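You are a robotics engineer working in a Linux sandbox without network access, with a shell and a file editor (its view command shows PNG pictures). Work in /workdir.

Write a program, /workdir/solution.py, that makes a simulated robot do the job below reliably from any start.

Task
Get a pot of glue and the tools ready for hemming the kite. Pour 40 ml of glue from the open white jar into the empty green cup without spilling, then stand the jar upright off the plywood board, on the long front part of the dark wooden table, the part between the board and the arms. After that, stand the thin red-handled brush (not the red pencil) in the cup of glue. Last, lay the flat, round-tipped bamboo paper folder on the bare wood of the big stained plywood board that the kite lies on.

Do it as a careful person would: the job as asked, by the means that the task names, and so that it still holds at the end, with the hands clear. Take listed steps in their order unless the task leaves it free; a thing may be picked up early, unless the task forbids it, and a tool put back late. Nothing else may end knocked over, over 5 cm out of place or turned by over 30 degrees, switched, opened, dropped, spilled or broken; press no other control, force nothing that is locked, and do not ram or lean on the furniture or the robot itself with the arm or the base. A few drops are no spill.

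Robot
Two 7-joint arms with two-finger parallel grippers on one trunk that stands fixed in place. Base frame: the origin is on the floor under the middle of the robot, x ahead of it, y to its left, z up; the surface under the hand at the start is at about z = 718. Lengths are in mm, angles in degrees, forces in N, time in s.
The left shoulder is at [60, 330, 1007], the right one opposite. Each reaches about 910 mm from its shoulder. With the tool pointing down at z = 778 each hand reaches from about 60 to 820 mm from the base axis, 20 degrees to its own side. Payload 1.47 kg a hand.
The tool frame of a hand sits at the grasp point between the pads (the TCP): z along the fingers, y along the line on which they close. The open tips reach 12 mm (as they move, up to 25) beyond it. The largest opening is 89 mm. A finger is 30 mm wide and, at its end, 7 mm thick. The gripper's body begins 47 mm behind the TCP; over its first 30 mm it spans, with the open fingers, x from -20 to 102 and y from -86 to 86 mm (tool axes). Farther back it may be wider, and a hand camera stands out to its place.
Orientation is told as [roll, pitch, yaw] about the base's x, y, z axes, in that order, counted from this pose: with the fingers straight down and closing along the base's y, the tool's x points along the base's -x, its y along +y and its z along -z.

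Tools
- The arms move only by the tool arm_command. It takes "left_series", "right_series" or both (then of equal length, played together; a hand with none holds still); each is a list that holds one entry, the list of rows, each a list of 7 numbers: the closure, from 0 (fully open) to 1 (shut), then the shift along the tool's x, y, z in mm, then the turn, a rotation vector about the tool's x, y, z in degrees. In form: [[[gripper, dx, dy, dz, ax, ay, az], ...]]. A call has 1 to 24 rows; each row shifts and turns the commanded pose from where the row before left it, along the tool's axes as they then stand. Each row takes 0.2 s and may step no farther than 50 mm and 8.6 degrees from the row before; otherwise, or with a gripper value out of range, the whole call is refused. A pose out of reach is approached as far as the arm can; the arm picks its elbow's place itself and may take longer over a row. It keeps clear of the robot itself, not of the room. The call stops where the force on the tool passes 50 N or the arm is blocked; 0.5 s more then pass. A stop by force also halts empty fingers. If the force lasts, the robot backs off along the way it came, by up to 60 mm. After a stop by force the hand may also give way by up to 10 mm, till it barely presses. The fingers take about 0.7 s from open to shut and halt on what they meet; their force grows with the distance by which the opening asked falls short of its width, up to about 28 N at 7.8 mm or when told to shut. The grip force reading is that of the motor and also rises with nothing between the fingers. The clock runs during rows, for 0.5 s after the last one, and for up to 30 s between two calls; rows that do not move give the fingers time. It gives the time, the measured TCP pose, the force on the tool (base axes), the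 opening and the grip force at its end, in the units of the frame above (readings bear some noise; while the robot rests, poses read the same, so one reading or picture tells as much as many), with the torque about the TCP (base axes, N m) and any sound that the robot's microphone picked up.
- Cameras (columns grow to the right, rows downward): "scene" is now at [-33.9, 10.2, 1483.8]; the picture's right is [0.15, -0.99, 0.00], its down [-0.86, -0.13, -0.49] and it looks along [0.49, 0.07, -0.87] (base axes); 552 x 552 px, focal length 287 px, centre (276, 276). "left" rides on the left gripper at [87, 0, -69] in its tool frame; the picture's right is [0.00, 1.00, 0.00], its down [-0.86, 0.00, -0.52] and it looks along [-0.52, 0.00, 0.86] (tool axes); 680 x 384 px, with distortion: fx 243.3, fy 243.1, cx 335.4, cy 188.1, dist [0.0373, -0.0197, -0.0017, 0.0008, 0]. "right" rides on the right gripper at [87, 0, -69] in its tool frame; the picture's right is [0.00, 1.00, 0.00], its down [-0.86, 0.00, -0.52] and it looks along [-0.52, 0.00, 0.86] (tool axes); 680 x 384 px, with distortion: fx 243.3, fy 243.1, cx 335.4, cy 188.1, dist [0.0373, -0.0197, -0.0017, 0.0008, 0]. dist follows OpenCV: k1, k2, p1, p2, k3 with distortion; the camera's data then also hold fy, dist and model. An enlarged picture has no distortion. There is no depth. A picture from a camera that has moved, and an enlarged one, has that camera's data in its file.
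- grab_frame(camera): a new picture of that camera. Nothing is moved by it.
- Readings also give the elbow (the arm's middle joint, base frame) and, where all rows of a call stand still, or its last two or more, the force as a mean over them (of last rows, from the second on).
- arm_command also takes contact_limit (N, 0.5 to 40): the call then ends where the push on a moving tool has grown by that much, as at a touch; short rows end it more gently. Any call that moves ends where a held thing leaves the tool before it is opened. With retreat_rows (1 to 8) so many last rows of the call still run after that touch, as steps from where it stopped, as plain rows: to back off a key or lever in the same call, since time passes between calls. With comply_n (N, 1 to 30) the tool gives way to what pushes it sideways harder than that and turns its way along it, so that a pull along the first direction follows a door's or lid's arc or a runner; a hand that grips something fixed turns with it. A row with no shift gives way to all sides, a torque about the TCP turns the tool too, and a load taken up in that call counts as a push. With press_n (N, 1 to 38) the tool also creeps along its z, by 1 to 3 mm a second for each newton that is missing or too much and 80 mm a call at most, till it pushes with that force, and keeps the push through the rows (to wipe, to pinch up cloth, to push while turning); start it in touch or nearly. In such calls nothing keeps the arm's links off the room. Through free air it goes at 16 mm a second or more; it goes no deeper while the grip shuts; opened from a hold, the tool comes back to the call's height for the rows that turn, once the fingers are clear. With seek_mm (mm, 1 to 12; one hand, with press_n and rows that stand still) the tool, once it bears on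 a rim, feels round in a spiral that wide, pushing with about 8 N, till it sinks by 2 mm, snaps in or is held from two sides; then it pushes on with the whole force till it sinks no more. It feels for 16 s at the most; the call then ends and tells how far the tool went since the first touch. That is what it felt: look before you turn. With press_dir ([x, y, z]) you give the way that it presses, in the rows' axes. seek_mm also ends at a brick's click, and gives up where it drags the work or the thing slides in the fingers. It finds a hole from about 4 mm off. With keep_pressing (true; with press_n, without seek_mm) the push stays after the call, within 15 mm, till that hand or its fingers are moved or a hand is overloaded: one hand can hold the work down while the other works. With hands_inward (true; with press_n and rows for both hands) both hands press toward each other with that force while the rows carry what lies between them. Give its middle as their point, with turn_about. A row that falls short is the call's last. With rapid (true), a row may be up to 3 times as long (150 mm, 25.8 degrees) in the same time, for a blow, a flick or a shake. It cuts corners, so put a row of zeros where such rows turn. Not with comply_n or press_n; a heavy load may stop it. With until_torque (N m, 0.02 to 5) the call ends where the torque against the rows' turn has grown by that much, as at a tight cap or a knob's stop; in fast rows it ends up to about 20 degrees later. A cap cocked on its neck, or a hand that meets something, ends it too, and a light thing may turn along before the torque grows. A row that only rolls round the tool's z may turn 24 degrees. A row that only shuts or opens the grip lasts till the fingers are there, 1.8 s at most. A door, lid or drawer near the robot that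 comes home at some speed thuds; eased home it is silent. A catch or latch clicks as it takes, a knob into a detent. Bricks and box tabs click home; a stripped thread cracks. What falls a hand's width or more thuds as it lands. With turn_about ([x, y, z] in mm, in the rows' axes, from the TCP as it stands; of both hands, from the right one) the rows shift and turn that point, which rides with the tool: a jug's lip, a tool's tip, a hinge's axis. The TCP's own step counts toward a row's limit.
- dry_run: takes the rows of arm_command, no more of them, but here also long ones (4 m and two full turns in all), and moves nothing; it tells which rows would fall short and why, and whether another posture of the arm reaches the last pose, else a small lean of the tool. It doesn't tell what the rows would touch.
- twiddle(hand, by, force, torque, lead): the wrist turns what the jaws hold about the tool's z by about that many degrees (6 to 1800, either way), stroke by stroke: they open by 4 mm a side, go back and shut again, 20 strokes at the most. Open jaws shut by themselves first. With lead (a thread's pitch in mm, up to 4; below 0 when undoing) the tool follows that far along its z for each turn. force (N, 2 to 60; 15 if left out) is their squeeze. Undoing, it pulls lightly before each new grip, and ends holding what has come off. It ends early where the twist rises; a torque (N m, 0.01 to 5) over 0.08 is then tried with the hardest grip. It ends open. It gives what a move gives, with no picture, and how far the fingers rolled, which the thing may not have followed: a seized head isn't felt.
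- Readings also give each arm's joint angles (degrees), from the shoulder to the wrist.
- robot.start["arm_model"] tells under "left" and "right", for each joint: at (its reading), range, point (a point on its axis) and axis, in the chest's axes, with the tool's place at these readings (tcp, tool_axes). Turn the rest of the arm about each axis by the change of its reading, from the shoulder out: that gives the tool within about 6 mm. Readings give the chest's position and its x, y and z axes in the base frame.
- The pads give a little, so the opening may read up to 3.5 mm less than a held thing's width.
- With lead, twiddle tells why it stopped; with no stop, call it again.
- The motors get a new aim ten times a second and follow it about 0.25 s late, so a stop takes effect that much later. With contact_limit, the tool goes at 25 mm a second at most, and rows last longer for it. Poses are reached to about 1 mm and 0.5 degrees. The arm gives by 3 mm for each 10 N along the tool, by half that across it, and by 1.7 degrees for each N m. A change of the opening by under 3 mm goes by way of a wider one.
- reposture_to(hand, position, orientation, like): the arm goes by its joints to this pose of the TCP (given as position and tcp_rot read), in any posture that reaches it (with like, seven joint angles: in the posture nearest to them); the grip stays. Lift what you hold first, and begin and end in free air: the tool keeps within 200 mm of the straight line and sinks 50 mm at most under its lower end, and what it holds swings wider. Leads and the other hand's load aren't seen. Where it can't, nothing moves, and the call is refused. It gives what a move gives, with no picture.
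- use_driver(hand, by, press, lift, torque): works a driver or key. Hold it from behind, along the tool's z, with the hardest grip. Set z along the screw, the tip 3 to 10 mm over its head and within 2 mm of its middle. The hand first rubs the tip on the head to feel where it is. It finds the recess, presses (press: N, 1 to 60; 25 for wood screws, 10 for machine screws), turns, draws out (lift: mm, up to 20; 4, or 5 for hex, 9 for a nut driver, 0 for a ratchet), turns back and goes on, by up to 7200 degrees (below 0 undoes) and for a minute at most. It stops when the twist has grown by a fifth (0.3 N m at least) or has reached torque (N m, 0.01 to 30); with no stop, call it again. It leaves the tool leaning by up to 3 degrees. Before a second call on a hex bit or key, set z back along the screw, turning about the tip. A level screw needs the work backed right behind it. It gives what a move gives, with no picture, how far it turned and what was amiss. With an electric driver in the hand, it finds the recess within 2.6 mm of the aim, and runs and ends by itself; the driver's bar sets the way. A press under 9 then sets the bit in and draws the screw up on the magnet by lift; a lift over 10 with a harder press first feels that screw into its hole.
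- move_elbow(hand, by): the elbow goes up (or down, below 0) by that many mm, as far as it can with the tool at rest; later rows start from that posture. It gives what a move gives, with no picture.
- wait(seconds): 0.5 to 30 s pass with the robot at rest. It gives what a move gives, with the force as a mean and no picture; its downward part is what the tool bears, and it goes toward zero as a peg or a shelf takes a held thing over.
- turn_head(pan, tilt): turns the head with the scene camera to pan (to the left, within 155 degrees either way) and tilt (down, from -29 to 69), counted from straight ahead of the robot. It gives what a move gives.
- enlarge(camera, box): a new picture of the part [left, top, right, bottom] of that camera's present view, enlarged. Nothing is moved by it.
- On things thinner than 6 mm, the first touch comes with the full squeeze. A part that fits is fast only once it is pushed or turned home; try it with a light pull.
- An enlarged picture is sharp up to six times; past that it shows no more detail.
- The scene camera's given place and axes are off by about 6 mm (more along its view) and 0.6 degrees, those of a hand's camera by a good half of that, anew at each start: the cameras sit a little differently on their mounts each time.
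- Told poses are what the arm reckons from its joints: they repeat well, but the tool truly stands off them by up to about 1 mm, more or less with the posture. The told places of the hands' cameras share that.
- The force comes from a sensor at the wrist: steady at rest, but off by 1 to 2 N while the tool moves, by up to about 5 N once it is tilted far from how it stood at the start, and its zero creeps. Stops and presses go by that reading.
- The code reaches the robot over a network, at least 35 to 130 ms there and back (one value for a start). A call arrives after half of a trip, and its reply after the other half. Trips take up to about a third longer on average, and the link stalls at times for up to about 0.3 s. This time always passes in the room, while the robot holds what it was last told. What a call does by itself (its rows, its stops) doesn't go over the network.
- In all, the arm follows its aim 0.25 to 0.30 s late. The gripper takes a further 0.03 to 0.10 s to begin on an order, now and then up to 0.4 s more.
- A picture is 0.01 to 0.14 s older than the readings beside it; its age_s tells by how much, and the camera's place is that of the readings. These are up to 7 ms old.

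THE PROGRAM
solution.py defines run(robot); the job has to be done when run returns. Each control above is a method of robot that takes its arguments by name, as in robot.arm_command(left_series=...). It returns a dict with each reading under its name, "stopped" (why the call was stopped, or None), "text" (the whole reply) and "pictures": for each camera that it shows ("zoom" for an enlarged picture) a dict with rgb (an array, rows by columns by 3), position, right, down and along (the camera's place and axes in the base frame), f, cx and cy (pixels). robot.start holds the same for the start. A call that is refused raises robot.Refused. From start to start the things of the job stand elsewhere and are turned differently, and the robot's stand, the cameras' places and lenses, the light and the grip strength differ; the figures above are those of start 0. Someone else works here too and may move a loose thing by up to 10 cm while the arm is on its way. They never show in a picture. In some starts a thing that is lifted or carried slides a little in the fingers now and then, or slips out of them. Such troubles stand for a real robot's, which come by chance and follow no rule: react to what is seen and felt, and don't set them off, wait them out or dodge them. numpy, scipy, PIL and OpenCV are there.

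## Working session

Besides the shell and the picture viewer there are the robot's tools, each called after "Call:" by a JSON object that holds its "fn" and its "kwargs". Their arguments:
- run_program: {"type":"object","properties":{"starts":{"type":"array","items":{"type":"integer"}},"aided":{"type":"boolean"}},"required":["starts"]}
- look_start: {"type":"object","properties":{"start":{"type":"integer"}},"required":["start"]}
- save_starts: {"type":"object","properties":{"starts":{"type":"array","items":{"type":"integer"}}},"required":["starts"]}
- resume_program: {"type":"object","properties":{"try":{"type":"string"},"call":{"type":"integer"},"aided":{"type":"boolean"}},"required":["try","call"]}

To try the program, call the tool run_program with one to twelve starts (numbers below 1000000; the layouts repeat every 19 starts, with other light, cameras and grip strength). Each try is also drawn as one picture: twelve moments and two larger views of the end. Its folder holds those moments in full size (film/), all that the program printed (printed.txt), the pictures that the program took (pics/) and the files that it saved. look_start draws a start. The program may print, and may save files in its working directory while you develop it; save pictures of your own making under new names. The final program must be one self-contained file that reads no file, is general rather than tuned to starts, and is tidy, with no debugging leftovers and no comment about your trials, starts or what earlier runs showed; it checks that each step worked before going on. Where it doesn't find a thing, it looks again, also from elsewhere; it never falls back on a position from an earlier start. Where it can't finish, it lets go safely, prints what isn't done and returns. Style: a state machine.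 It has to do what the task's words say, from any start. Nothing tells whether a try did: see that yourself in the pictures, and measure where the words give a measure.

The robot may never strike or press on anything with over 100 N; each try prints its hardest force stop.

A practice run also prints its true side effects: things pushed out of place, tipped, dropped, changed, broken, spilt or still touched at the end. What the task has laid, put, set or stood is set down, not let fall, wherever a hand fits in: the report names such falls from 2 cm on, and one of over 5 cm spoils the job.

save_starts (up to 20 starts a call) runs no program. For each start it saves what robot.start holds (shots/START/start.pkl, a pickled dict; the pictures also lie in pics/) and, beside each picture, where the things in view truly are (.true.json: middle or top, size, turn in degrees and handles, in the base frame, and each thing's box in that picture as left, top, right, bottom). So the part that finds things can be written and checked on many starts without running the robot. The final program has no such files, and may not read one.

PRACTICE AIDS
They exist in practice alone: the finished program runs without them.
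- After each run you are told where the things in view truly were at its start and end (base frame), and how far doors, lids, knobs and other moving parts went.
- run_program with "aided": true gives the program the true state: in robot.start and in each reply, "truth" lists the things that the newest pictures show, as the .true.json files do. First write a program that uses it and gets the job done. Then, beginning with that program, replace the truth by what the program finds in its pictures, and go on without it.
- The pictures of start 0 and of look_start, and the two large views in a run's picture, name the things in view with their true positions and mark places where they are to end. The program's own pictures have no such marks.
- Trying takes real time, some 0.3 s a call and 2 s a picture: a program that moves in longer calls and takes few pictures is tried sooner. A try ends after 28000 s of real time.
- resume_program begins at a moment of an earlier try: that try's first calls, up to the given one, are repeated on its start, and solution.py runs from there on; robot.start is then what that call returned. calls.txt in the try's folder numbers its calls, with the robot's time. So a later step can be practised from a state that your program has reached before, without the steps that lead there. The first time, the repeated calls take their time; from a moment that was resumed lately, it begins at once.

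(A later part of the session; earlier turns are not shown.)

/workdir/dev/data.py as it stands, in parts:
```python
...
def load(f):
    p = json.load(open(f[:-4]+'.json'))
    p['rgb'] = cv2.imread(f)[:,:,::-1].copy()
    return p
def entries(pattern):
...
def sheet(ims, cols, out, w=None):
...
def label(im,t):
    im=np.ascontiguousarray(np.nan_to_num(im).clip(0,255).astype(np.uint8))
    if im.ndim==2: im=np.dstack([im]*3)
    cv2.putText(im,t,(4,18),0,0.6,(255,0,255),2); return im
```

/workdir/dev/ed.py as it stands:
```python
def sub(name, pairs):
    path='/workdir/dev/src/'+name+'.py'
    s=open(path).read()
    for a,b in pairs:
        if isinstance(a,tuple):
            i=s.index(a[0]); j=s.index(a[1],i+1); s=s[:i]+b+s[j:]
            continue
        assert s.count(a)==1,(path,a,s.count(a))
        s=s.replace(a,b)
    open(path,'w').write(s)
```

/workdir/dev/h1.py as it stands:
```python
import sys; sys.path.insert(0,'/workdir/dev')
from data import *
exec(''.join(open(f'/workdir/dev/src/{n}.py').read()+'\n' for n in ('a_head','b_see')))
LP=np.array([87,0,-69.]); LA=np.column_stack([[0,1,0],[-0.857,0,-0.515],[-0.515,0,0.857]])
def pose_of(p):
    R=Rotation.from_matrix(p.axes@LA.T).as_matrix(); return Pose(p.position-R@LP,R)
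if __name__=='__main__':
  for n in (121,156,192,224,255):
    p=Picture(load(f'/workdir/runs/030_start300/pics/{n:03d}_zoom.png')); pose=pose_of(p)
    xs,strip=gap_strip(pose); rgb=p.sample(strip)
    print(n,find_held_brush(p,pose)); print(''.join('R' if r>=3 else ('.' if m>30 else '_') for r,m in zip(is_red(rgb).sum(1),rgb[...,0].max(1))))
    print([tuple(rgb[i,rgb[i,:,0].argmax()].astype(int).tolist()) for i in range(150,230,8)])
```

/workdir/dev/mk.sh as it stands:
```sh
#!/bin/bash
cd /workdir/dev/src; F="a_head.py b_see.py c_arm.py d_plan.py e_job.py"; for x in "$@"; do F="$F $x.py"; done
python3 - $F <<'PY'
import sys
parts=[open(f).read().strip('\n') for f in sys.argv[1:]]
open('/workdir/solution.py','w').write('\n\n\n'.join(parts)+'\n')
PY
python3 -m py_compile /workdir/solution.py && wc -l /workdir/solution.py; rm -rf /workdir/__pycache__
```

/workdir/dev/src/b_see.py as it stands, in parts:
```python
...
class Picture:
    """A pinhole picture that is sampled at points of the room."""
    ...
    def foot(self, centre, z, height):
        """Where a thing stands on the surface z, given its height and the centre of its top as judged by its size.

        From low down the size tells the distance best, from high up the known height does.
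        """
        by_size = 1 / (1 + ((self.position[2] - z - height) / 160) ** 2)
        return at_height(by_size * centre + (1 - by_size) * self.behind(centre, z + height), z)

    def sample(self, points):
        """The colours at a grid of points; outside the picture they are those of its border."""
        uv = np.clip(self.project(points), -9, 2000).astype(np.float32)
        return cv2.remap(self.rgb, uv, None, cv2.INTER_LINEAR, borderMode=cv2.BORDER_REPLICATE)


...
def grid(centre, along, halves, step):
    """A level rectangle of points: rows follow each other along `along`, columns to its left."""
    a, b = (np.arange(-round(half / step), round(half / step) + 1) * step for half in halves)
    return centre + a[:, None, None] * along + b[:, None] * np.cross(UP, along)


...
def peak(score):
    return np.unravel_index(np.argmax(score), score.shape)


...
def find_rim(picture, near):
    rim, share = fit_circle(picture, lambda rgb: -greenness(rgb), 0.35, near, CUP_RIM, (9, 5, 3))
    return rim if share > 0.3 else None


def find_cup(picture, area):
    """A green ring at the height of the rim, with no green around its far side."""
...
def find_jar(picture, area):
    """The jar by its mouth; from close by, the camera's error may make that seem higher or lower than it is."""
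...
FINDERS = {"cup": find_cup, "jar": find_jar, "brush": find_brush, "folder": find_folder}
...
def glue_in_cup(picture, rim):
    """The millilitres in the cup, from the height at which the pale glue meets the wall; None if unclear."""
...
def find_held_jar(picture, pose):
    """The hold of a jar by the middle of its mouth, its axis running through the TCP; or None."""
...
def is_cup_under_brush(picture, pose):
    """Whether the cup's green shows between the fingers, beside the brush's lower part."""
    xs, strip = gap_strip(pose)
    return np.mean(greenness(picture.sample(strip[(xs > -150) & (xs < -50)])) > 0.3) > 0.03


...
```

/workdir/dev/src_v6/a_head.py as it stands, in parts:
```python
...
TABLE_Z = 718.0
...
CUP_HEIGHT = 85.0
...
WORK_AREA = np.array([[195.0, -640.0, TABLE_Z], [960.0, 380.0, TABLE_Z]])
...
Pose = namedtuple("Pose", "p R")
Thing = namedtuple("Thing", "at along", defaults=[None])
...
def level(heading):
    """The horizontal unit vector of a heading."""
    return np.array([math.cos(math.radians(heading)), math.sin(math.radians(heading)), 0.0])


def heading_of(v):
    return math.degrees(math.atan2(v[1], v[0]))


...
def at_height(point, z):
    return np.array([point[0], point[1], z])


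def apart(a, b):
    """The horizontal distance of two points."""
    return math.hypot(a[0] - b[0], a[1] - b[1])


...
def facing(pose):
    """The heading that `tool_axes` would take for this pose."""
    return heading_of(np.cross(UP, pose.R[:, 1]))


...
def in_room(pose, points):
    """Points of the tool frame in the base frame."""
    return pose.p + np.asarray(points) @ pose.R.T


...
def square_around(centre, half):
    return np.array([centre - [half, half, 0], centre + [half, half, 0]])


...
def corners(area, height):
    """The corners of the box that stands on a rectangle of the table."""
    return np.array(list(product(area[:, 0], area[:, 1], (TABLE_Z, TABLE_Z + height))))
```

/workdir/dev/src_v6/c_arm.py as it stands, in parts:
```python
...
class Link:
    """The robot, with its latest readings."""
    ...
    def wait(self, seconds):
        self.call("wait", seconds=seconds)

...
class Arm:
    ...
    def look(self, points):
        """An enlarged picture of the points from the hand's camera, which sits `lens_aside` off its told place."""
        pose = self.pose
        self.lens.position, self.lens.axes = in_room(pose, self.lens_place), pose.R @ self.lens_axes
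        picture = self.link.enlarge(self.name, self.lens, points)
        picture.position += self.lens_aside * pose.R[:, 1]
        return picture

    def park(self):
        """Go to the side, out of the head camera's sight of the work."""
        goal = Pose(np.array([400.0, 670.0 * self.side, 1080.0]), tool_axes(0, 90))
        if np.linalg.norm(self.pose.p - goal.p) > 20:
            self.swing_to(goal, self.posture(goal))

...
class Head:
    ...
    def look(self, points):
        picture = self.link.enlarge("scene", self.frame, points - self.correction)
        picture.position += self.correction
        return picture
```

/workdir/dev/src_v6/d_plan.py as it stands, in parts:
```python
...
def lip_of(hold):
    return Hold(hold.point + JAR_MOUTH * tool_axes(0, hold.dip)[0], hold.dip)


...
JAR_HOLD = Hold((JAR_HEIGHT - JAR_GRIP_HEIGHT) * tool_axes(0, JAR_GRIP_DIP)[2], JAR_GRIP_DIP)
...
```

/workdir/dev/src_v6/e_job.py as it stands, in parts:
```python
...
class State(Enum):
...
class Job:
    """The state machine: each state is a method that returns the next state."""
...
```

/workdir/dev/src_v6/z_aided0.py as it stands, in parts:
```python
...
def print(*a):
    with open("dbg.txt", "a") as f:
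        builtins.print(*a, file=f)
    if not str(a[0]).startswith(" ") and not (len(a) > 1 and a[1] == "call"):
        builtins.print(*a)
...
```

View /tmp/map.png

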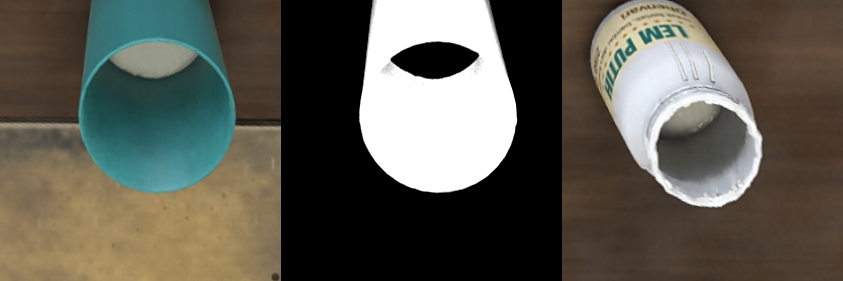

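```bash
cd /workdir; python3 - <<'E'
import sys; sys.path.insert(0,'dev')
from ed import sub
sub('b_see',[('''    """A green ring at the height of the rim, with no green around its far side."""''','''    """A green ring at the height of the rim; the cup's side may draw the first guess toward the camera."""'''),
("""    best = peak(score)
    rim = find_rim(picture, points[best]) if score[best] > 0.35 else None
    return None if rim is None else Thing(picture.foot(rim, TABLE_Z, CUP_HEIGHT))
""","""    guess = points[peak(score)]
    for farther in (0, 10, 20) if score.max() > 0.35 else ():
        rim = find_rim(picture, guess + farther * level(heading_of(guess - picture.position)))
        if rim is not None:
            return Thing(picture.foot(rim, TABLE_Z, CUP_HEIGHT))
    return None
""")])
E
cat > dev/drops2.py <<'E'
import sys; sys.path.insert(0,'/workdir/dev')
from h1 import *
ims=[]
for d in sorted(glob.glob('/workdir/runs/'+sys.argv[1])):
    fs=sorted(glob.glob(d+'/pics/*_scene.png'))
    n=int(os.path.basename(fs[-1])[:3]); p=Picture(load(d+f'/pics/{n+1:03d}_zoom.png'))
    cup=find_cup(p,WORK_AREA); jar=find_jar(p,WORK_AREA)
    c=cup.at if jar is None else (cup.at+jar.at)/2
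    im=p.sample(grid(at_height(c,718),level(0),(130,170),1.0))[::-1,::-1]
    ims.append(label(im*min(2,90/np.median(im[...,0])),d[-3:]))
sheet(ims,4,'/tmp/map.png')
E
python3 dev/drops2.py '030_*'; python3 - <<'E'
import sys; sys.path.insert(0,'/workdir/dev')
from h1 import *
for e in entries('028_start213'):
    if e['n']==115: print(find_cup(Picture(load(e['file'])),square_around(np.array([525.8,19.5,718]),70)))
E
```

```text
Thing(at=array([511.73752439,  27.80034795, 718.        ]), along=None)
```

View /tmp/map.png

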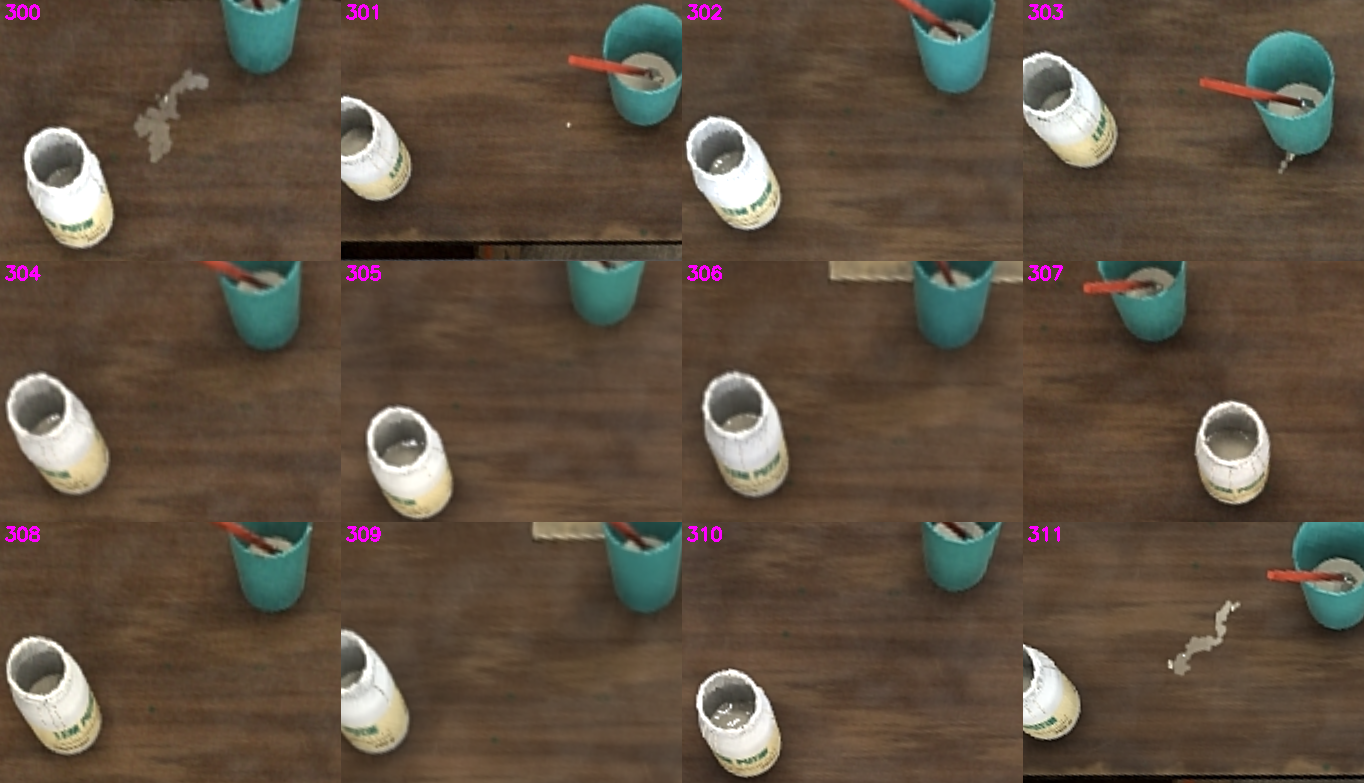

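```bash
cd /workdir; cat > dev/src/z_exp8.py <<'E'
def peek(self, tag):
    lip = in_room(self.arm.pose, lip_of(self.hold).point)
    self.head.look(lip + np.array(list(product((-60, 60), (-60, 60), (-110, 20)))))
    LOG[-1]["tag"] = tag
_right = Job.right_jar
def right_jar(self):
    if not self.done["glue"]:
        return _right(self)
    peek(self, "tilted")
    w = Link.wait
    Link.wait = lambda *a: None
    _right(self)
    Link.wait = w
    peek(self, "0")
    for s in (1.5, 2.5, 4):
        self.link.wait(s)
        peek(self, f"+{s}")
Job.right_jar = right_jar
_survey = Job.survey
def survey(self):
    if self.done["jar"]:
        self.arm.park()
        self.link.wait(10)
        c = self.things["cup"].at
        self.head.look(corners(square_around(c + [-50, 90, 0], 150), 0))
        LOG[-1]["tag"] = "table"
        json.dump(LOG, open("log.json", "w"))
        return State.DONE
    return _survey(self)
Job.survey = survey
E
dev/mk.sh z_log z_exp8
```

```text
1803 /workdir/solution.py
```

Call:
{"fn": "run_program", "kwargs": {"starts": [300,311,303,301,223,110], "aided": true}}

```text
start 300: the program ran to its end; ended at 103 s after 88 calls; force stops 0; side effects: none; picture: runs/031_start300/film.png
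truly, at the start (base frame, mm): glue jar middle [817.0, -54.0, 766.0], turned -58.0 degrees; rinse cup middle [555.0, -23.0, 761.0], turned 66.0 degrees; bench front leaf top [375.0, 47.0, 718.0], turned -90.0 degrees; glue brush middle [682.0, 33.0, 723.0], turned -80.0 degrees; bamboo paper folder middle [280.0, -97.0, 721.0], turned 22.0 degrees; plywood work board top [910.0, -230.0, 720.0], turned -90.0 degrees; paper offcut middle [490.0, -337.0, 720.0], its own corners [[468.0, -298.0, 718.0], [478.0, -350.0, 722.0], [507.0, -380.0, 718.0], [499.0, -276.0, 718.0]], 100% lying open; paper offcut middle [522.0, -303.0, 719.0], its own corners [[500.0, -273.0, 718.0], [469.0, -296.0, 718.0], [558.0, -336.0, 718.0], [555.0, -303.0, 718.0]], 100% lying open; paper offcut middle [552.0, -270.0, 719.0], its own corners [[532.0, -257.0, 723.0], [535.0, -294.0, 719.0], [567.0, -305.0, 718.0], [568.0, -246.0, 718.0]], 100% lying open; paper offcut middle [547.0, -364.0, 720.0], its own corners [[542.0, -339.0, 718.0], [533.0, -380.0, 718.0], [558.0, -373.0, 720.0], [559.0, -353.0, 718.0]], 100% lying open; paper offcut middle [523.0, -385.0, 720.0], its own corners [[502.0, -377.0, 719.0], [507.0, -387.0, 719.0], [545.0, -400.0, 718.0], [531.0, -378.0, 718.0]], 100% lying open; paper offcut middle [485.0, -408.0, 720.0], its own corners [[449.0, -394.0, 718.0], [460.0, -420.0, 718.0], [494.0, -423.0, 721.0], [518.0, -395.0, 718.0]], 100% lying open; line spool middle [505.0, -478.0, 738.0], turned -70.0 degrees
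truly, at the end (base frame, mm): glue jar middle [386.0, 157.0, 764.0], turned -13.0 degrees; rinse cup middle [555.0, -23.0, 761.0], turned 66.0 degrees; bench front leaf top [375.0, 47.0, 718.0], turned -90.0 degrees; glue brush middle [682.0, 33.0, 723.0], turned -80.0 degrees; bamboo paper folder middle [280.0, -97.0, 721.0], turned 22.0 degrees; plywood work board top [910.0, -230.0, 720.0], turned -90.0 degrees; clothes peg middle [495.0, 590.0, 723.0], turned -70.0 degrees; thread spool middle [485.0, 520.0, 739.0], turned -90.0 degrees; clothes peg middle [570.0, 600.0, 723.0], turned -20.0 degrees; line spool middle [505.0, -478.0, 738.0], turned -70.0 degrees; small open bag middle [505.0, -478.0, 734.0]; pencil middle [630.0, 540.0, 722.0], turned -2.0 degrees
END t 102.7

start 311: the program ran to its end; ended at 100 s after 97 calls; force stops 0; side effects: none; picture: runs/031_start311/film.png
truly, at the start (base frame, mm): glue jar middle [794.0, -37.0, 766.0], turned 76.0 degrees; rinse cup middle [366.0, -5.0, 761.0], turned 159.0 degrees; bench front leaf top [375.0, 47.0, 718.0], turned -90.0 degrees; glue brush middle [656.0, -344.0, 723.0], turned -40.0 degrees; bamboo paper folder middle [264.0, -219.0, 721.0], turned -37.0 degrees; plywood work board top [910.0, -230.0, 720.0], turned -90.0 degrees; paper offcut middle [490.0, -337.0, 720.0], its own corners [[468.0, -298.0, 718.0], [478.0, -350.0, 722.0], [507.0, -380.0, 718.0], [499.0, -276.0, 718.0]], 100% lying open; paper offcut middle [522.0, -303.0, 719.0], its own corners [[500.0, -273.0, 718.0], [469.0, -296.0, 718.0], [558.0, -336.0, 718.0], [555.0, -303.0, 718.0]], 100% lying open; paper offcut middle [552.0, -270.0, 719.0], its own corners [[532.0, -257.0, 723.0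], [535.0, -294.0, 719.0], [567.0, -305.0, 718.0], [568.0, -246.0, 718.0]], 100% lying open; paper offcut middle [485.0, -408.0, 720.0], its own corners [[449.0, -394.0, 718.0], [460.0, -420.0, 718.0], [494.0, -423.0, 721.0], [518.0, -395.0, 718.0]], 100% lying open; paper offcut middle [523.0, -385.0, 720.0], its own corners [[502.0, -377.0, 719.0], [507.0, -387.0, 719.0], [545.0, -400.0, 718.0], [531.0, -378.0, 718.0]], 100% lying open; paper offcut middle [547.0, -364.0, 720.0], its own corners [[542.0, -339.0, 718.0], [533.0, -380.0, 718.0], [558.0, -373.0, 720.0], [559.0, -353.0, 718.0]], 100% lying open
truly, at the end (base frame, mm): glue jar middle [256.0, 287.0, 764.0], turned 171.0 degrees; rinse cup middle [366.0, -5.0, 761.0], turned 159.0 degrees; bench front leaf top [375.0, 47.0, 718.0], turned -90.0 degrees; glue brush middle [656.0, -344.0, 723.0], turned -40.0 degrees; bamboo paper folder middle [264.0, -219.0, 721.0], turned -37.0 degrees; plywood work board top [910.0, -230.0, 720.0], turned -90.0 degrees; clothes peg middle [495.0, 590.0, 723.0], turned -70.0 degrees; thread spool middle [485.0, 520.0, 739.0], turned -90.0 degrees; clothes peg middle [570.0, 600.0, 723.0], turned -20.0 degrees; line spool middle [505.0, -478.0, 738.0], turned -70.0 degrees; small open bag middle [505.0, -478.0, 734.0]; pencil middle [630.0, 540.0, 722.0], turned -2.0 degrees
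END t 100.1

start 303: the program ran to its end; ended at 104 s after 88 calls; force stops 0; side effects: none; picture: runs/031_start303/film.png
truly, at the start (base frame, mm): glue jar middle [740.0, 35.0, 766.0], turned 17.0 degrees; rinse cup middle [369.0, 70.0, 761.0], turned 175.0 degrees; bench front leaf top [375.0, 98.0, 718.0], turned -90.0 degrees; glue brush middle [657.0, 13.0, 723.0], turned 92.0 degrees; bamboo paper folder middle [494.0, -64.0, 721.0], turned 86.0 degrees; plywood work board top [910.0, -180.0, 720.0], turned -90.0 degrees; paper offcut middle [490.0, -287.0, 720.0], its own corners [[468.0, -248.0, 718.0], [478.0, -300.0, 722.0], [507.0, -330.0, 718.0], [499.0, -226.0, 718.0]], 100% lying open; paper offcut middle [522.0, -253.0, 719.0], its own corners [[500.0, -223.0, 718.0], [469.0, -245.0, 718.0], [558.0, -286.0, 718.0], [555.0, -253.0, 718.0]], 100% lying open; paper offcut middle [552.0, -220.0, 719.0], its own corners [[532.0, -207.0, 723.0], [535.0, -244.0, 719.0], [567.0, -255.0, 718.0], [568.0, -195.0, 718.0]], 100% lying open
truly, at the end (base frame, mm): glue jar middle [355.0, 285.0, 764.0], turned 98.0 degrees; rinse cup middle [369.0, 70.0, 761.0], turned 175.0 degrees; bench front leaf top [375.0, 98.0, 718.0], turned -90.0 degrees; glue brush middle [657.0, 13.0, 723.0], turned 92.0 degrees; bamboo paper folder middle [494.0, -64.0, 721.0], turned 86.0 degrees; plywood work board top [910.0, -180.0, 720.0], turned -90.0 degrees; thread spool middle [485.0, 570.0, 739.0], turned -90.0 degrees; clothes peg middle [495.0, 640.0, 723.0], turned -70.0 degrees; clothes peg middle [570.0, 650.0, 723.0], turned -20.0 degrees; line spool middle [505.0, -428.0, 738.0], turned -70.0 degrees; pencil middle [630.0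, 590.0, 722.0], turned -2.0 degrees; small open bag middle [505.0, -428.0, 734.0]
END t 104.1

start 301: the program ran to its end; ended at 101 s after 97 calls; force stops 0; side effects: none; picture: runs/031_start301/film.png
truly, at the start (base frame, mm): glue jar middle [725.0, -66.0, 766.0], turned 5.0 degrees; rinse cup middle [330.0, -37.0, 761.0], turned -4.0 degrees; bench front leaf top [375.0, -3.0, 718.0], turned -90.0 degrees; glue brush middle [718.0, -416.0, 724.0], turned 93.0 degrees; bamboo paper folder middle [334.0, -262.0, 721.0], turned -159.0 degrees; plywood work board top [910.0, -280.0, 720.0], turned -90.0 degrees; thread spool middle [485.0, 470.0, 739.0], turned -90.0 degrees; clothes peg middle [495.0, 540.0, 723.0], turned -70.0 degrees; clothes peg middle [570.0, 550.0, 723.0], turned -20.0 degrees
truly, at the end (base frame, mm): glue jar middle [262.0, 220.0, 764.0], turned 98.0 degrees; rinse cup middle [330.0, -37.0, 761.0], turned -4.0 degrees; bench front leaf top [375.0, -3.0, 718.0], turned -90.0 degrees; glue brush middle [718.0, -416.0, 724.0], turned 93.0 degrees; bamboo paper folder middle [334.0, -262.0, 721.0], turned -159.0 degrees; plywood work board top [910.0, -280.0, 720.0], turned -90.0 degrees; line spool middle [505.0, -528.0, 738.0], turned -70.0 degrees; small open bag middle [505.0, -528.0, 734.0]; clothes peg middle [495.0, 540.0, 723.0], turned -70.0 degrees; thread spool middle [485.0, 470.0, 739.0], turned -90.0 degrees; clothes peg middle [570.0, 550.0, 723.0], turned -20.0 degrees; paper offcut middle [485.0, -458.0, 720.0], its own corners [[449.0, -444.0, 718.0], [460.0, -470.0, 718.0], [494.0, -473.0, 721.0], [518.0, -445.0, 718.0]], 100% lying open; paper offcut middle [523.0, -435.0, 720.0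], its own corners [[502.0, -427.0, 719.0], [507.0, -437.0, 719.0], [545.0, -450.0, 718.0], [531.0, -428.0, 718.0]], 100% lying open
END t 100.9

start 223: the program ran to its end; ended at 102 s after 97 calls; force stops 0; side effects: none; picture: runs/031_start223/film.png
truly, at the start (base frame, mm): glue jar middle [750.0, -33.0, 766.0], turned 152.0 degrees; rinse cup middle [325.0, -9.0, 761.0], turned 15.0 degrees; bench front leaf top [375.0, 47.0, 718.0], turned -90.0 degrees; glue brush middle [626.0, -157.0, 723.0], turned 81.0 degrees; bamboo paper folder middle [230.0, -267.0, 721.0], turned 78.0 degrees; plywood work board top [910.0, -230.0, 720.0], turned -90.0 degrees; paper offcut middle [490.0, -337.0, 720.0], its own corners [[468.0, -298.0, 718.0], [478.0, -350.0, 722.0], [507.0, -380.0, 718.0], [499.0, -276.0, 718.0]], 100% lying open; paper offcut middle [522.0, -303.0, 719.0], its own corners [[500.0, -273.0, 718.0], [469.0, -296.0, 718.0], [558.0, -336.0, 718.0], [555.0, -303.0, 718.0]], 100% lying open; paper offcut middle [552.0, -270.0, 719.0], its own corners [[532.0, -257.0, 723.0], [535.0, -294.0, 719.0], [567.0, -305.0, 718.0], [568.0, -246.0, 718.0]], 100% lying open; paper offcut middle [485.0, -408.0, 720.0], its own corners [[449.0, -394.0, 718.0], [460.0, -420.0, 718.0], [494.0, -423.0, 721.0], [518.0, -395.0, 718.0]], 100% lying open; paper offcut middle [523.0, -385.0, 720.0], its own corners [[502.0, -377.0, 719.0], [507.0, -387.0, 719.0], [545.0, -400.0, 718.0], [531.0, -378.0, 718.0]], 100% lying open; paper offcut middle [547.0, -364.0, 720.0], its own corners [[542.0, -339.0, 718.0], [533.0, -380.0, 718.0], [558.0, -373.0, 720.0], [559.0, -353.0, 718.0]], 100% lying open; line spool middle [505.0, -478.0, 738.0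], turned -70.0 degrees
truly, at the end (base frame, mm): glue jar middle [258.0, 254.0, 764.0], turned -115.0 degrees; rinse cup middle [325.0, -9.0, 761.0], turned 15.0 degrees; bench front leaf top [375.0, 47.0, 718.0], turned -90.0 degrees; glue brush middle [626.0, -157.0, 723.0], turned 81.0 degrees; bamboo paper folder middle [230.0, -267.0, 721.0], turned 78.0 degrees; plywood work board top [910.0, -230.0, 720.0], turned -90.0 degrees; clothes peg middle [495.0, 590.0, 723.0], turned -70.0 degrees; thread spool middle [485.0, 520.0, 739.0], turned -90.0 degrees; clothes peg middle [570.0, 600.0, 723.0], turned -20.0 degrees; line spool middle [505.0, -478.0, 738.0], turned -70.0 degrees; small open bag middle [505.0, -478.0, 734.0]; pencil middle [630.0, 540.0, 722.0], turned -2.0 degrees
END t 101.5

start 110: the program ran to its end; ended at 106 s after 88 calls; force stops 0; side effects: none; picture: runs/031_start110/film.png
truly, at the start (base frame, mm): glue jar middle [817.0, -54.0, 766.0], turned -58.0 degrees; rinse cup middle [555.0, -23.0, 761.0], turned 66.0 degrees; bench front leaf top [375.0, 47.0, 718.0], turned -90.0 degrees; glue brush middle [682.0, 33.0, 723.0], turned -80.0 degrees; bamboo paper folder middle [280.0, -97.0, 721.0], turned 22.0 degrees; plywood work board top [910.0, -230.0, 720.0], turned -90.0 degrees; paper offcut middle [552.0, -270.0, 719.0], its own corners [[532.0, -257.0, 723.0], [535.0, -294.0, 719.0], [567.0, -305.0, 718.0], [568.0, -246.0, 718.0]], 100% lying open; paper offcut middle [522.0, -303.0, 719.0], its own corners [[500.0, -273.0, 718.0], [469.0, -296.0, 718.0], [558.0, -336.0, 718.0], [555.0, -303.0, 718.0]], 100% lying open; paper offcut middle [490.0, -337.0, 720.0], its own corners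 [[468.0, -298.0, 718.0], [478.0, -350.0, 722.0], [507.0, -380.0, 718.0], [499.0, -276.0, 718.0]], 100% lying open; paper offcut middle [547.0, -364.0, 720.0], its own corners [[542.0, -339.0, 718.0], [533.0, -380.0, 718.0], [558.0, -373.0, 720.0], [559.0, -353.0, 718.0]], 100% lying open; paper offcut middle [523.0, -385.0, 720.0], its own corners [[502.0, -377.0, 719.0], [507.0, -387.0, 719.0], [545.0, -400.0, 718.0], [531.0, -378.0, 718.0]], 100% lying open; paper offcut middle [485.0, -408.0, 720.0], its own corners [[449.0, -394.0, 718.0], [460.0, -420.0, 718.0], [494.0, -423.0, 721.0], [518.0, -395.0, 718.0]], 100% lying open; line spool middle [505.0, -478.0, 738.0], turned -70.0 degrees; paper scrap middle [713.0, -117.0, 721.0], its own corners [[700.0, -113.0, 720.0], [715.0, -130.0, 720.0], [724.0, -124.0, 720.0], [712.0, -103.0, 720.0]], 100% lying open; small open bag middle [505.0, -478.0, 734.0]
truly, at the end (base frame, mm): glue jar middle [385.0, 161.0, 764.0], turned -13.0 degrees; rinse cup middle [555.0, -23.0, 761.0], turned 66.0 degrees; bench front leaf top [375.0, 47.0, 718.0], turned -90.0 degrees; glue brush middle [682.0, 33.0, 723.0], turned -80.0 degrees; bamboo paper folder middle [280.0, -97.0, 721.0], turned 22.0 degrees; plywood work board top [910.0, -230.0, 720.0], turned -90.0 degrees; clothes peg middle [495.0, 590.0, 723.0], turned -70.0 degrees; thread spool middle [485.0, 520.0, 739.0], turned -90.0 degrees; clothes peg middle [570.0, 600.0, 723.0], turned -20.0 degrees; line spool middle [505.0, -478.0, 738.0], turned -70.0 degrees; small open bag middle [505.0, -478.0, 734.0]; pencil middle [630.0, 540.0, 722.0], turned -2.0 degrees
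END t 105.5
```

```bash
cd /workdir; cat > dev/tags.py <<'E'
import sys; sys.path.insert(0,'/workdir/dev')
from data import *
ims=[]
for e in entries(sys.argv[1]):
    if e['camera']=='scene' and 'tag' in e:
        im=load(e['file'])['rgb']; s=260/max(im.shape[:2]); im=cv2.resize(im,None,fx=s,fy=s,interpolation=cv2.INTER_AREA); ims.append(label(im,e['run'][-3:]+' '+e['tag']))
sheet(ims,int(sys.argv[2]),'/tmp/map.png')
E
python3 dev/tags.py '031_*' 6
```

```text
(no output)
```

View /tmp/map.png

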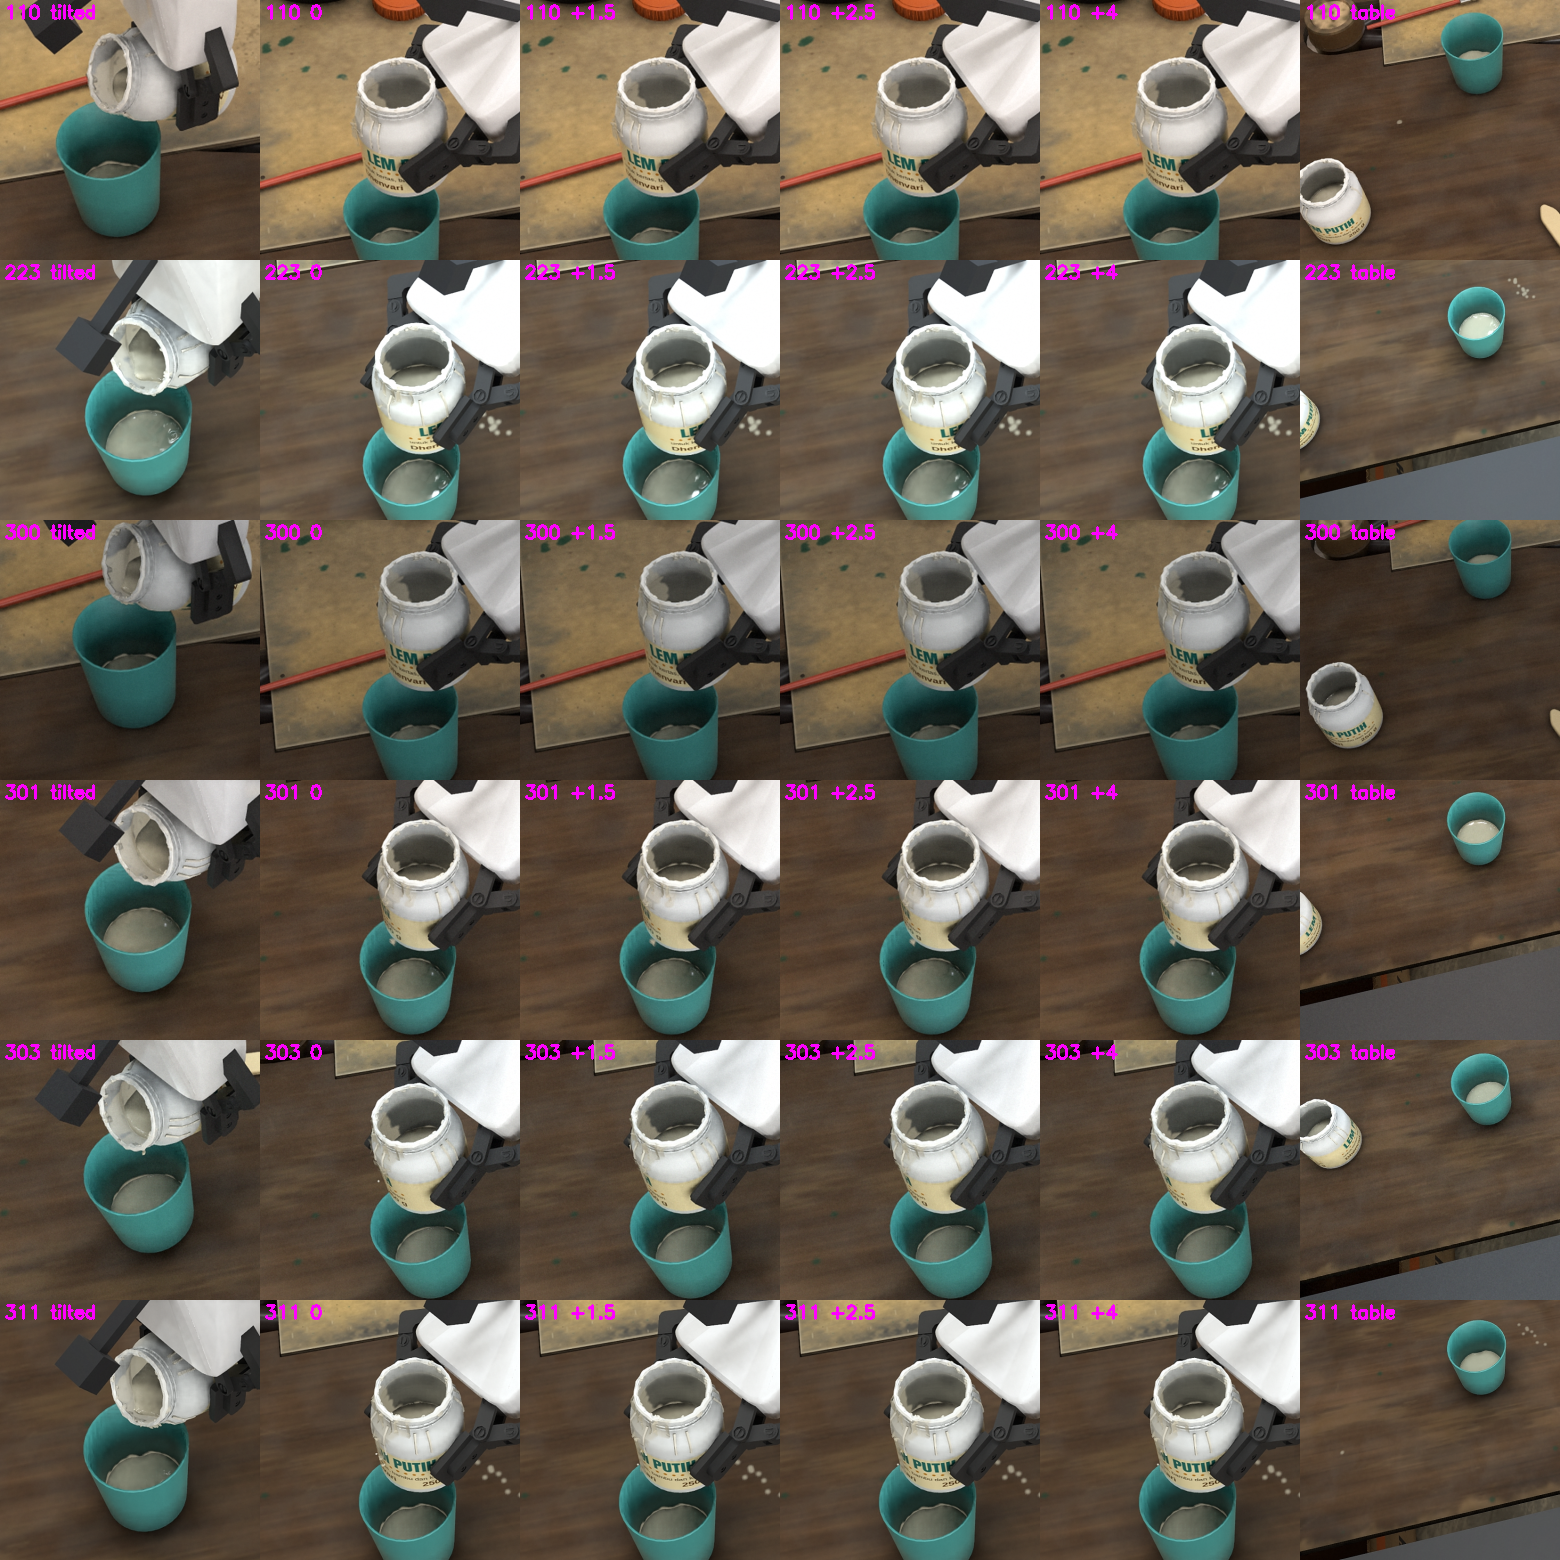

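```bash
cd /workdir; cat > dev/drops3.py <<'E'
import sys; sys.path.insert(0,'/workdir/dev')
from h1 import *
ims=[]
for d in sorted(sum((glob.glob('/workdir/runs/'+a) for a in sys.argv[1:]),[])):
    fs=sorted(glob.glob(d+'/pics/*_scene.png'))
    n=int(os.path.basename(fs[-1])[:3]); p=Picture(load(d+f'/pics/{n+2:03d}_zoom.png'))
    cup=find_cup(p,WORK_AREA)
    im=p.sample(grid(at_height(cup.at,718),level(0),(125,125),1.25))[::-1,::-1]
    ims.append(label(im*min(2,90/np.median(im[...,0])),d[-3:]))
sheet(ims,6 if len(ims)<30 else 8,'/tmp/map.png')
E
python3 dev/drops3.py '027_*' '028_*' '030_*'
```

```text
(no output)
```

View /tmp/map.png

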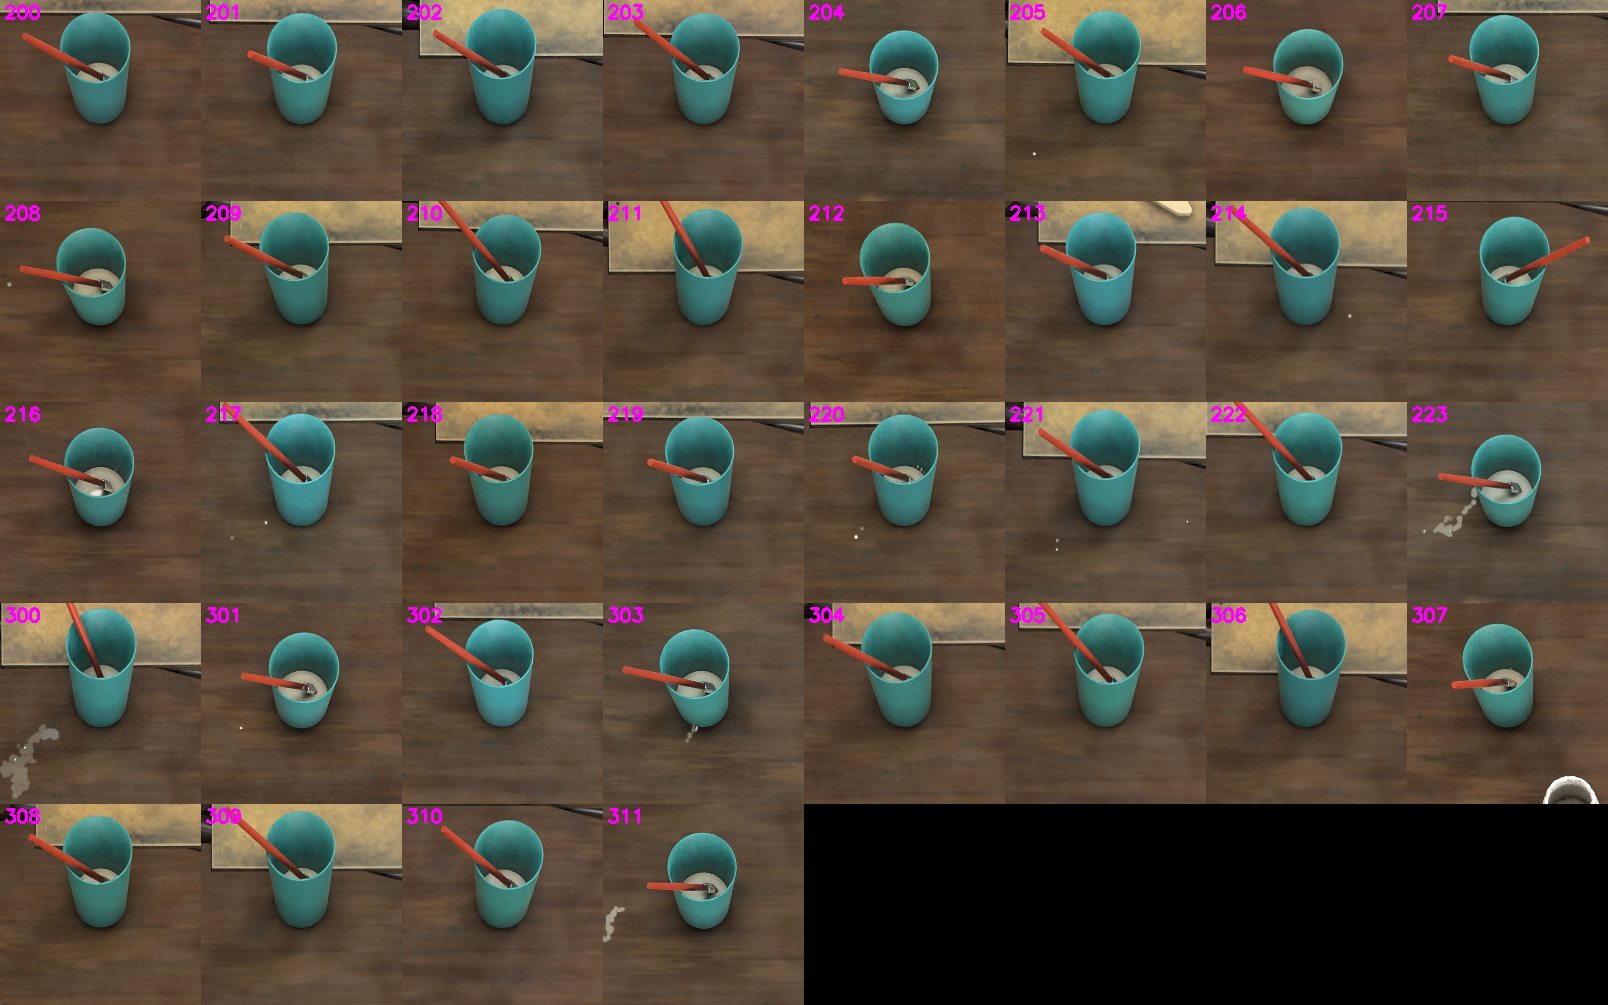

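```bash
cd /workdir; cat > dev/g1.py <<'E'
import sys; sys.path.insert(0,'/workdir/dev')
from h1 import *
from multiprocessing import Pool
G=(0.45,0.65,1.35)
def pic(s,g):
    t=dict(s); t['rgb']=np.clip(s['rgb']*float(g),0,255).round(); return Picture(t)
def one(e):
    s=load(e['file']); out=[]; pose=Pose(np.array(e['p']),np.array(e['R']))
    for n,area,r in e.get('finds',[])[:1]:
        if r is None or (e['camera']=='scene' and e['k']!=1 and area[0][0]==195.0 and area[1][1]==380 and area[0][1]==-640): continue
        if n=='folder' and e['camera']=='scene' and area[1][0]-area[0][0]>300: continue
        b=FINDERS[n](pic(s,1),np.array(area))
        if b is None: continue
        for g in G:
            t=FINDERS[n](pic(s,g),np.array(area))
            out.append(((n,'head' if e['camera']=='scene' else 'hand'),g,'none' if t is None else 'ok' if apart(t.at,b.at)<5 else 'bad',e['run'][-3:]))
    if e['held']=='jar' and not e.get('finds') and 'tag' not in e and e['n']%5==0:
        b=find_held_jar(pic(s,1),pose)
        if b:
          for g in G:
            t=find_held_jar(pic(s,g),pose); out.append((('heldjar',),g,'none' if t is None else 'ok' if np.linalg.norm(t.point-b.point)<4 else 'bad',e['run'][-3:]))
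    if e['state']=='STAND_BRUSH' and e['k']==1:
        for g in G: out.append((('under',),g,'ok' if is_cup_under_brush(pic(s,g),pose) else 'none',e['run'][-3:]))
    if e['state']=='CHECK_LEVEL':
        lip=in_room(pose,lip_of(JAR_HOLD).point); ex=at_height(lip,803)-3*level(facing(pose))
        def ml(g):
            p=pic(s,g); rim=find_rim(p,ex); return None if rim is None else glue_in_cup(p,rim)
        b=ml(1)
        if b:
          for g in G:
            t=ml(g); out.append((('level',),g,'none' if t is None else 'ok' if abs(t-b)<2.5 else 'bad',e['run'][-3:]))
    return out
exec(open('/workdir/dev/src/c_arm.py').read()); exec(open('/workdir/dev/src/d_plan.py').read())
if __name__=='__main__':
    R={}
    with Pool(2) as P:
        for o in P.imap_unordered(one,list(entries('02[78]_*')),8):
            for k,g,v,r in o: R.setdefault(k,{}).setdefault(g,Counter())[v]+=1
    for k,v in R.items(): print(k,{g:dict(c) for g,c in v.items()})
E
time python3 dev/g1.py; python3 - <<'E'
import sys; sys.path.insert(0,'/workdir/dev')
from data import *
v=[]
for d in sorted(glob.glob('/workdir/runs/0[23]*_start*')):
    if d[-12:-9] not in ('024','026','027','028','030'): continue
    fs=sorted(glob.glob(d+'/pics/*_zoom.png'))
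    v.append((int(np.median(cv2.imread(fs[0])[...,2])),int(np.median(cv2.imread(fs[4])[...,2])),d[-3:]))
v.sort(); print(v[:5],v[len(v)//2],v[-4:])
E
```

```text
('cup', 'hand') {0.45: {'ok': 96}, 0.65: {'ok': 96}, 1.35: {'ok': 96}}
('heldjar',) {0.45: {'ok': 53}, 0.65: {'ok': 53}, 1.35: {'ok': 53}}
('level',) {0.45: {'ok': 24}, 0.65: {'ok': 24}, 1.35: {'ok': 24}}
('cup', 'head') {0.45: {'ok': 210}, 0.65: {'ok': 210}, 1.35: {'ok': 210}}
('jar', 'head') {0.45: {'none': 80, 'ok': 23}, 0.65: {'ok': 102, 'none': 1}, 1.35: {'ok': 83, 'none': 20}}
('folder', 'head') {0.45: {'ok': 98, 'bad': 2}, 0.65: {'ok': 99, 'bad': 1}, 1.35: {'ok': 97, 'none': 3}}
('jar', 'hand') {0.45: {'none': 69, 'ok': 6}, 0.65: {'ok': 73, 'bad': 1, 'none': 1}, 1.35: {'ok': 75}}
('under',) {0.45: {'ok': 24}, 0.65: {'ok': 24}, 1.35: {'ok': 24}}
('brush', 'head') {0.45: {'ok': 26}, 0.65: {'ok': 26}, 1.35: {'ok': 26}}
('brush', 'hand') {0.45: {'ok': 50}, 0.65: {'ok': 50}, 1.35: {'ok': 50}}
('folder', 'hand') {0.45: {'ok': 55, 'none': 2}, 0.65: {'ok': 56, 'none': 1}, 1.35: {'ok': 57}}
[(64, 79, '106'), (66, 93, '215'), (66, 95, '300'), (68, 81, '201'), (70, 87, '108')] (83, 99, '107') [(91, 100, '117'), (92, 110, '214'), (93, 88, '208'), (108, 75, '223')]
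real	2m47.797s
user	5m17.311s
sys	0m6.775s
```

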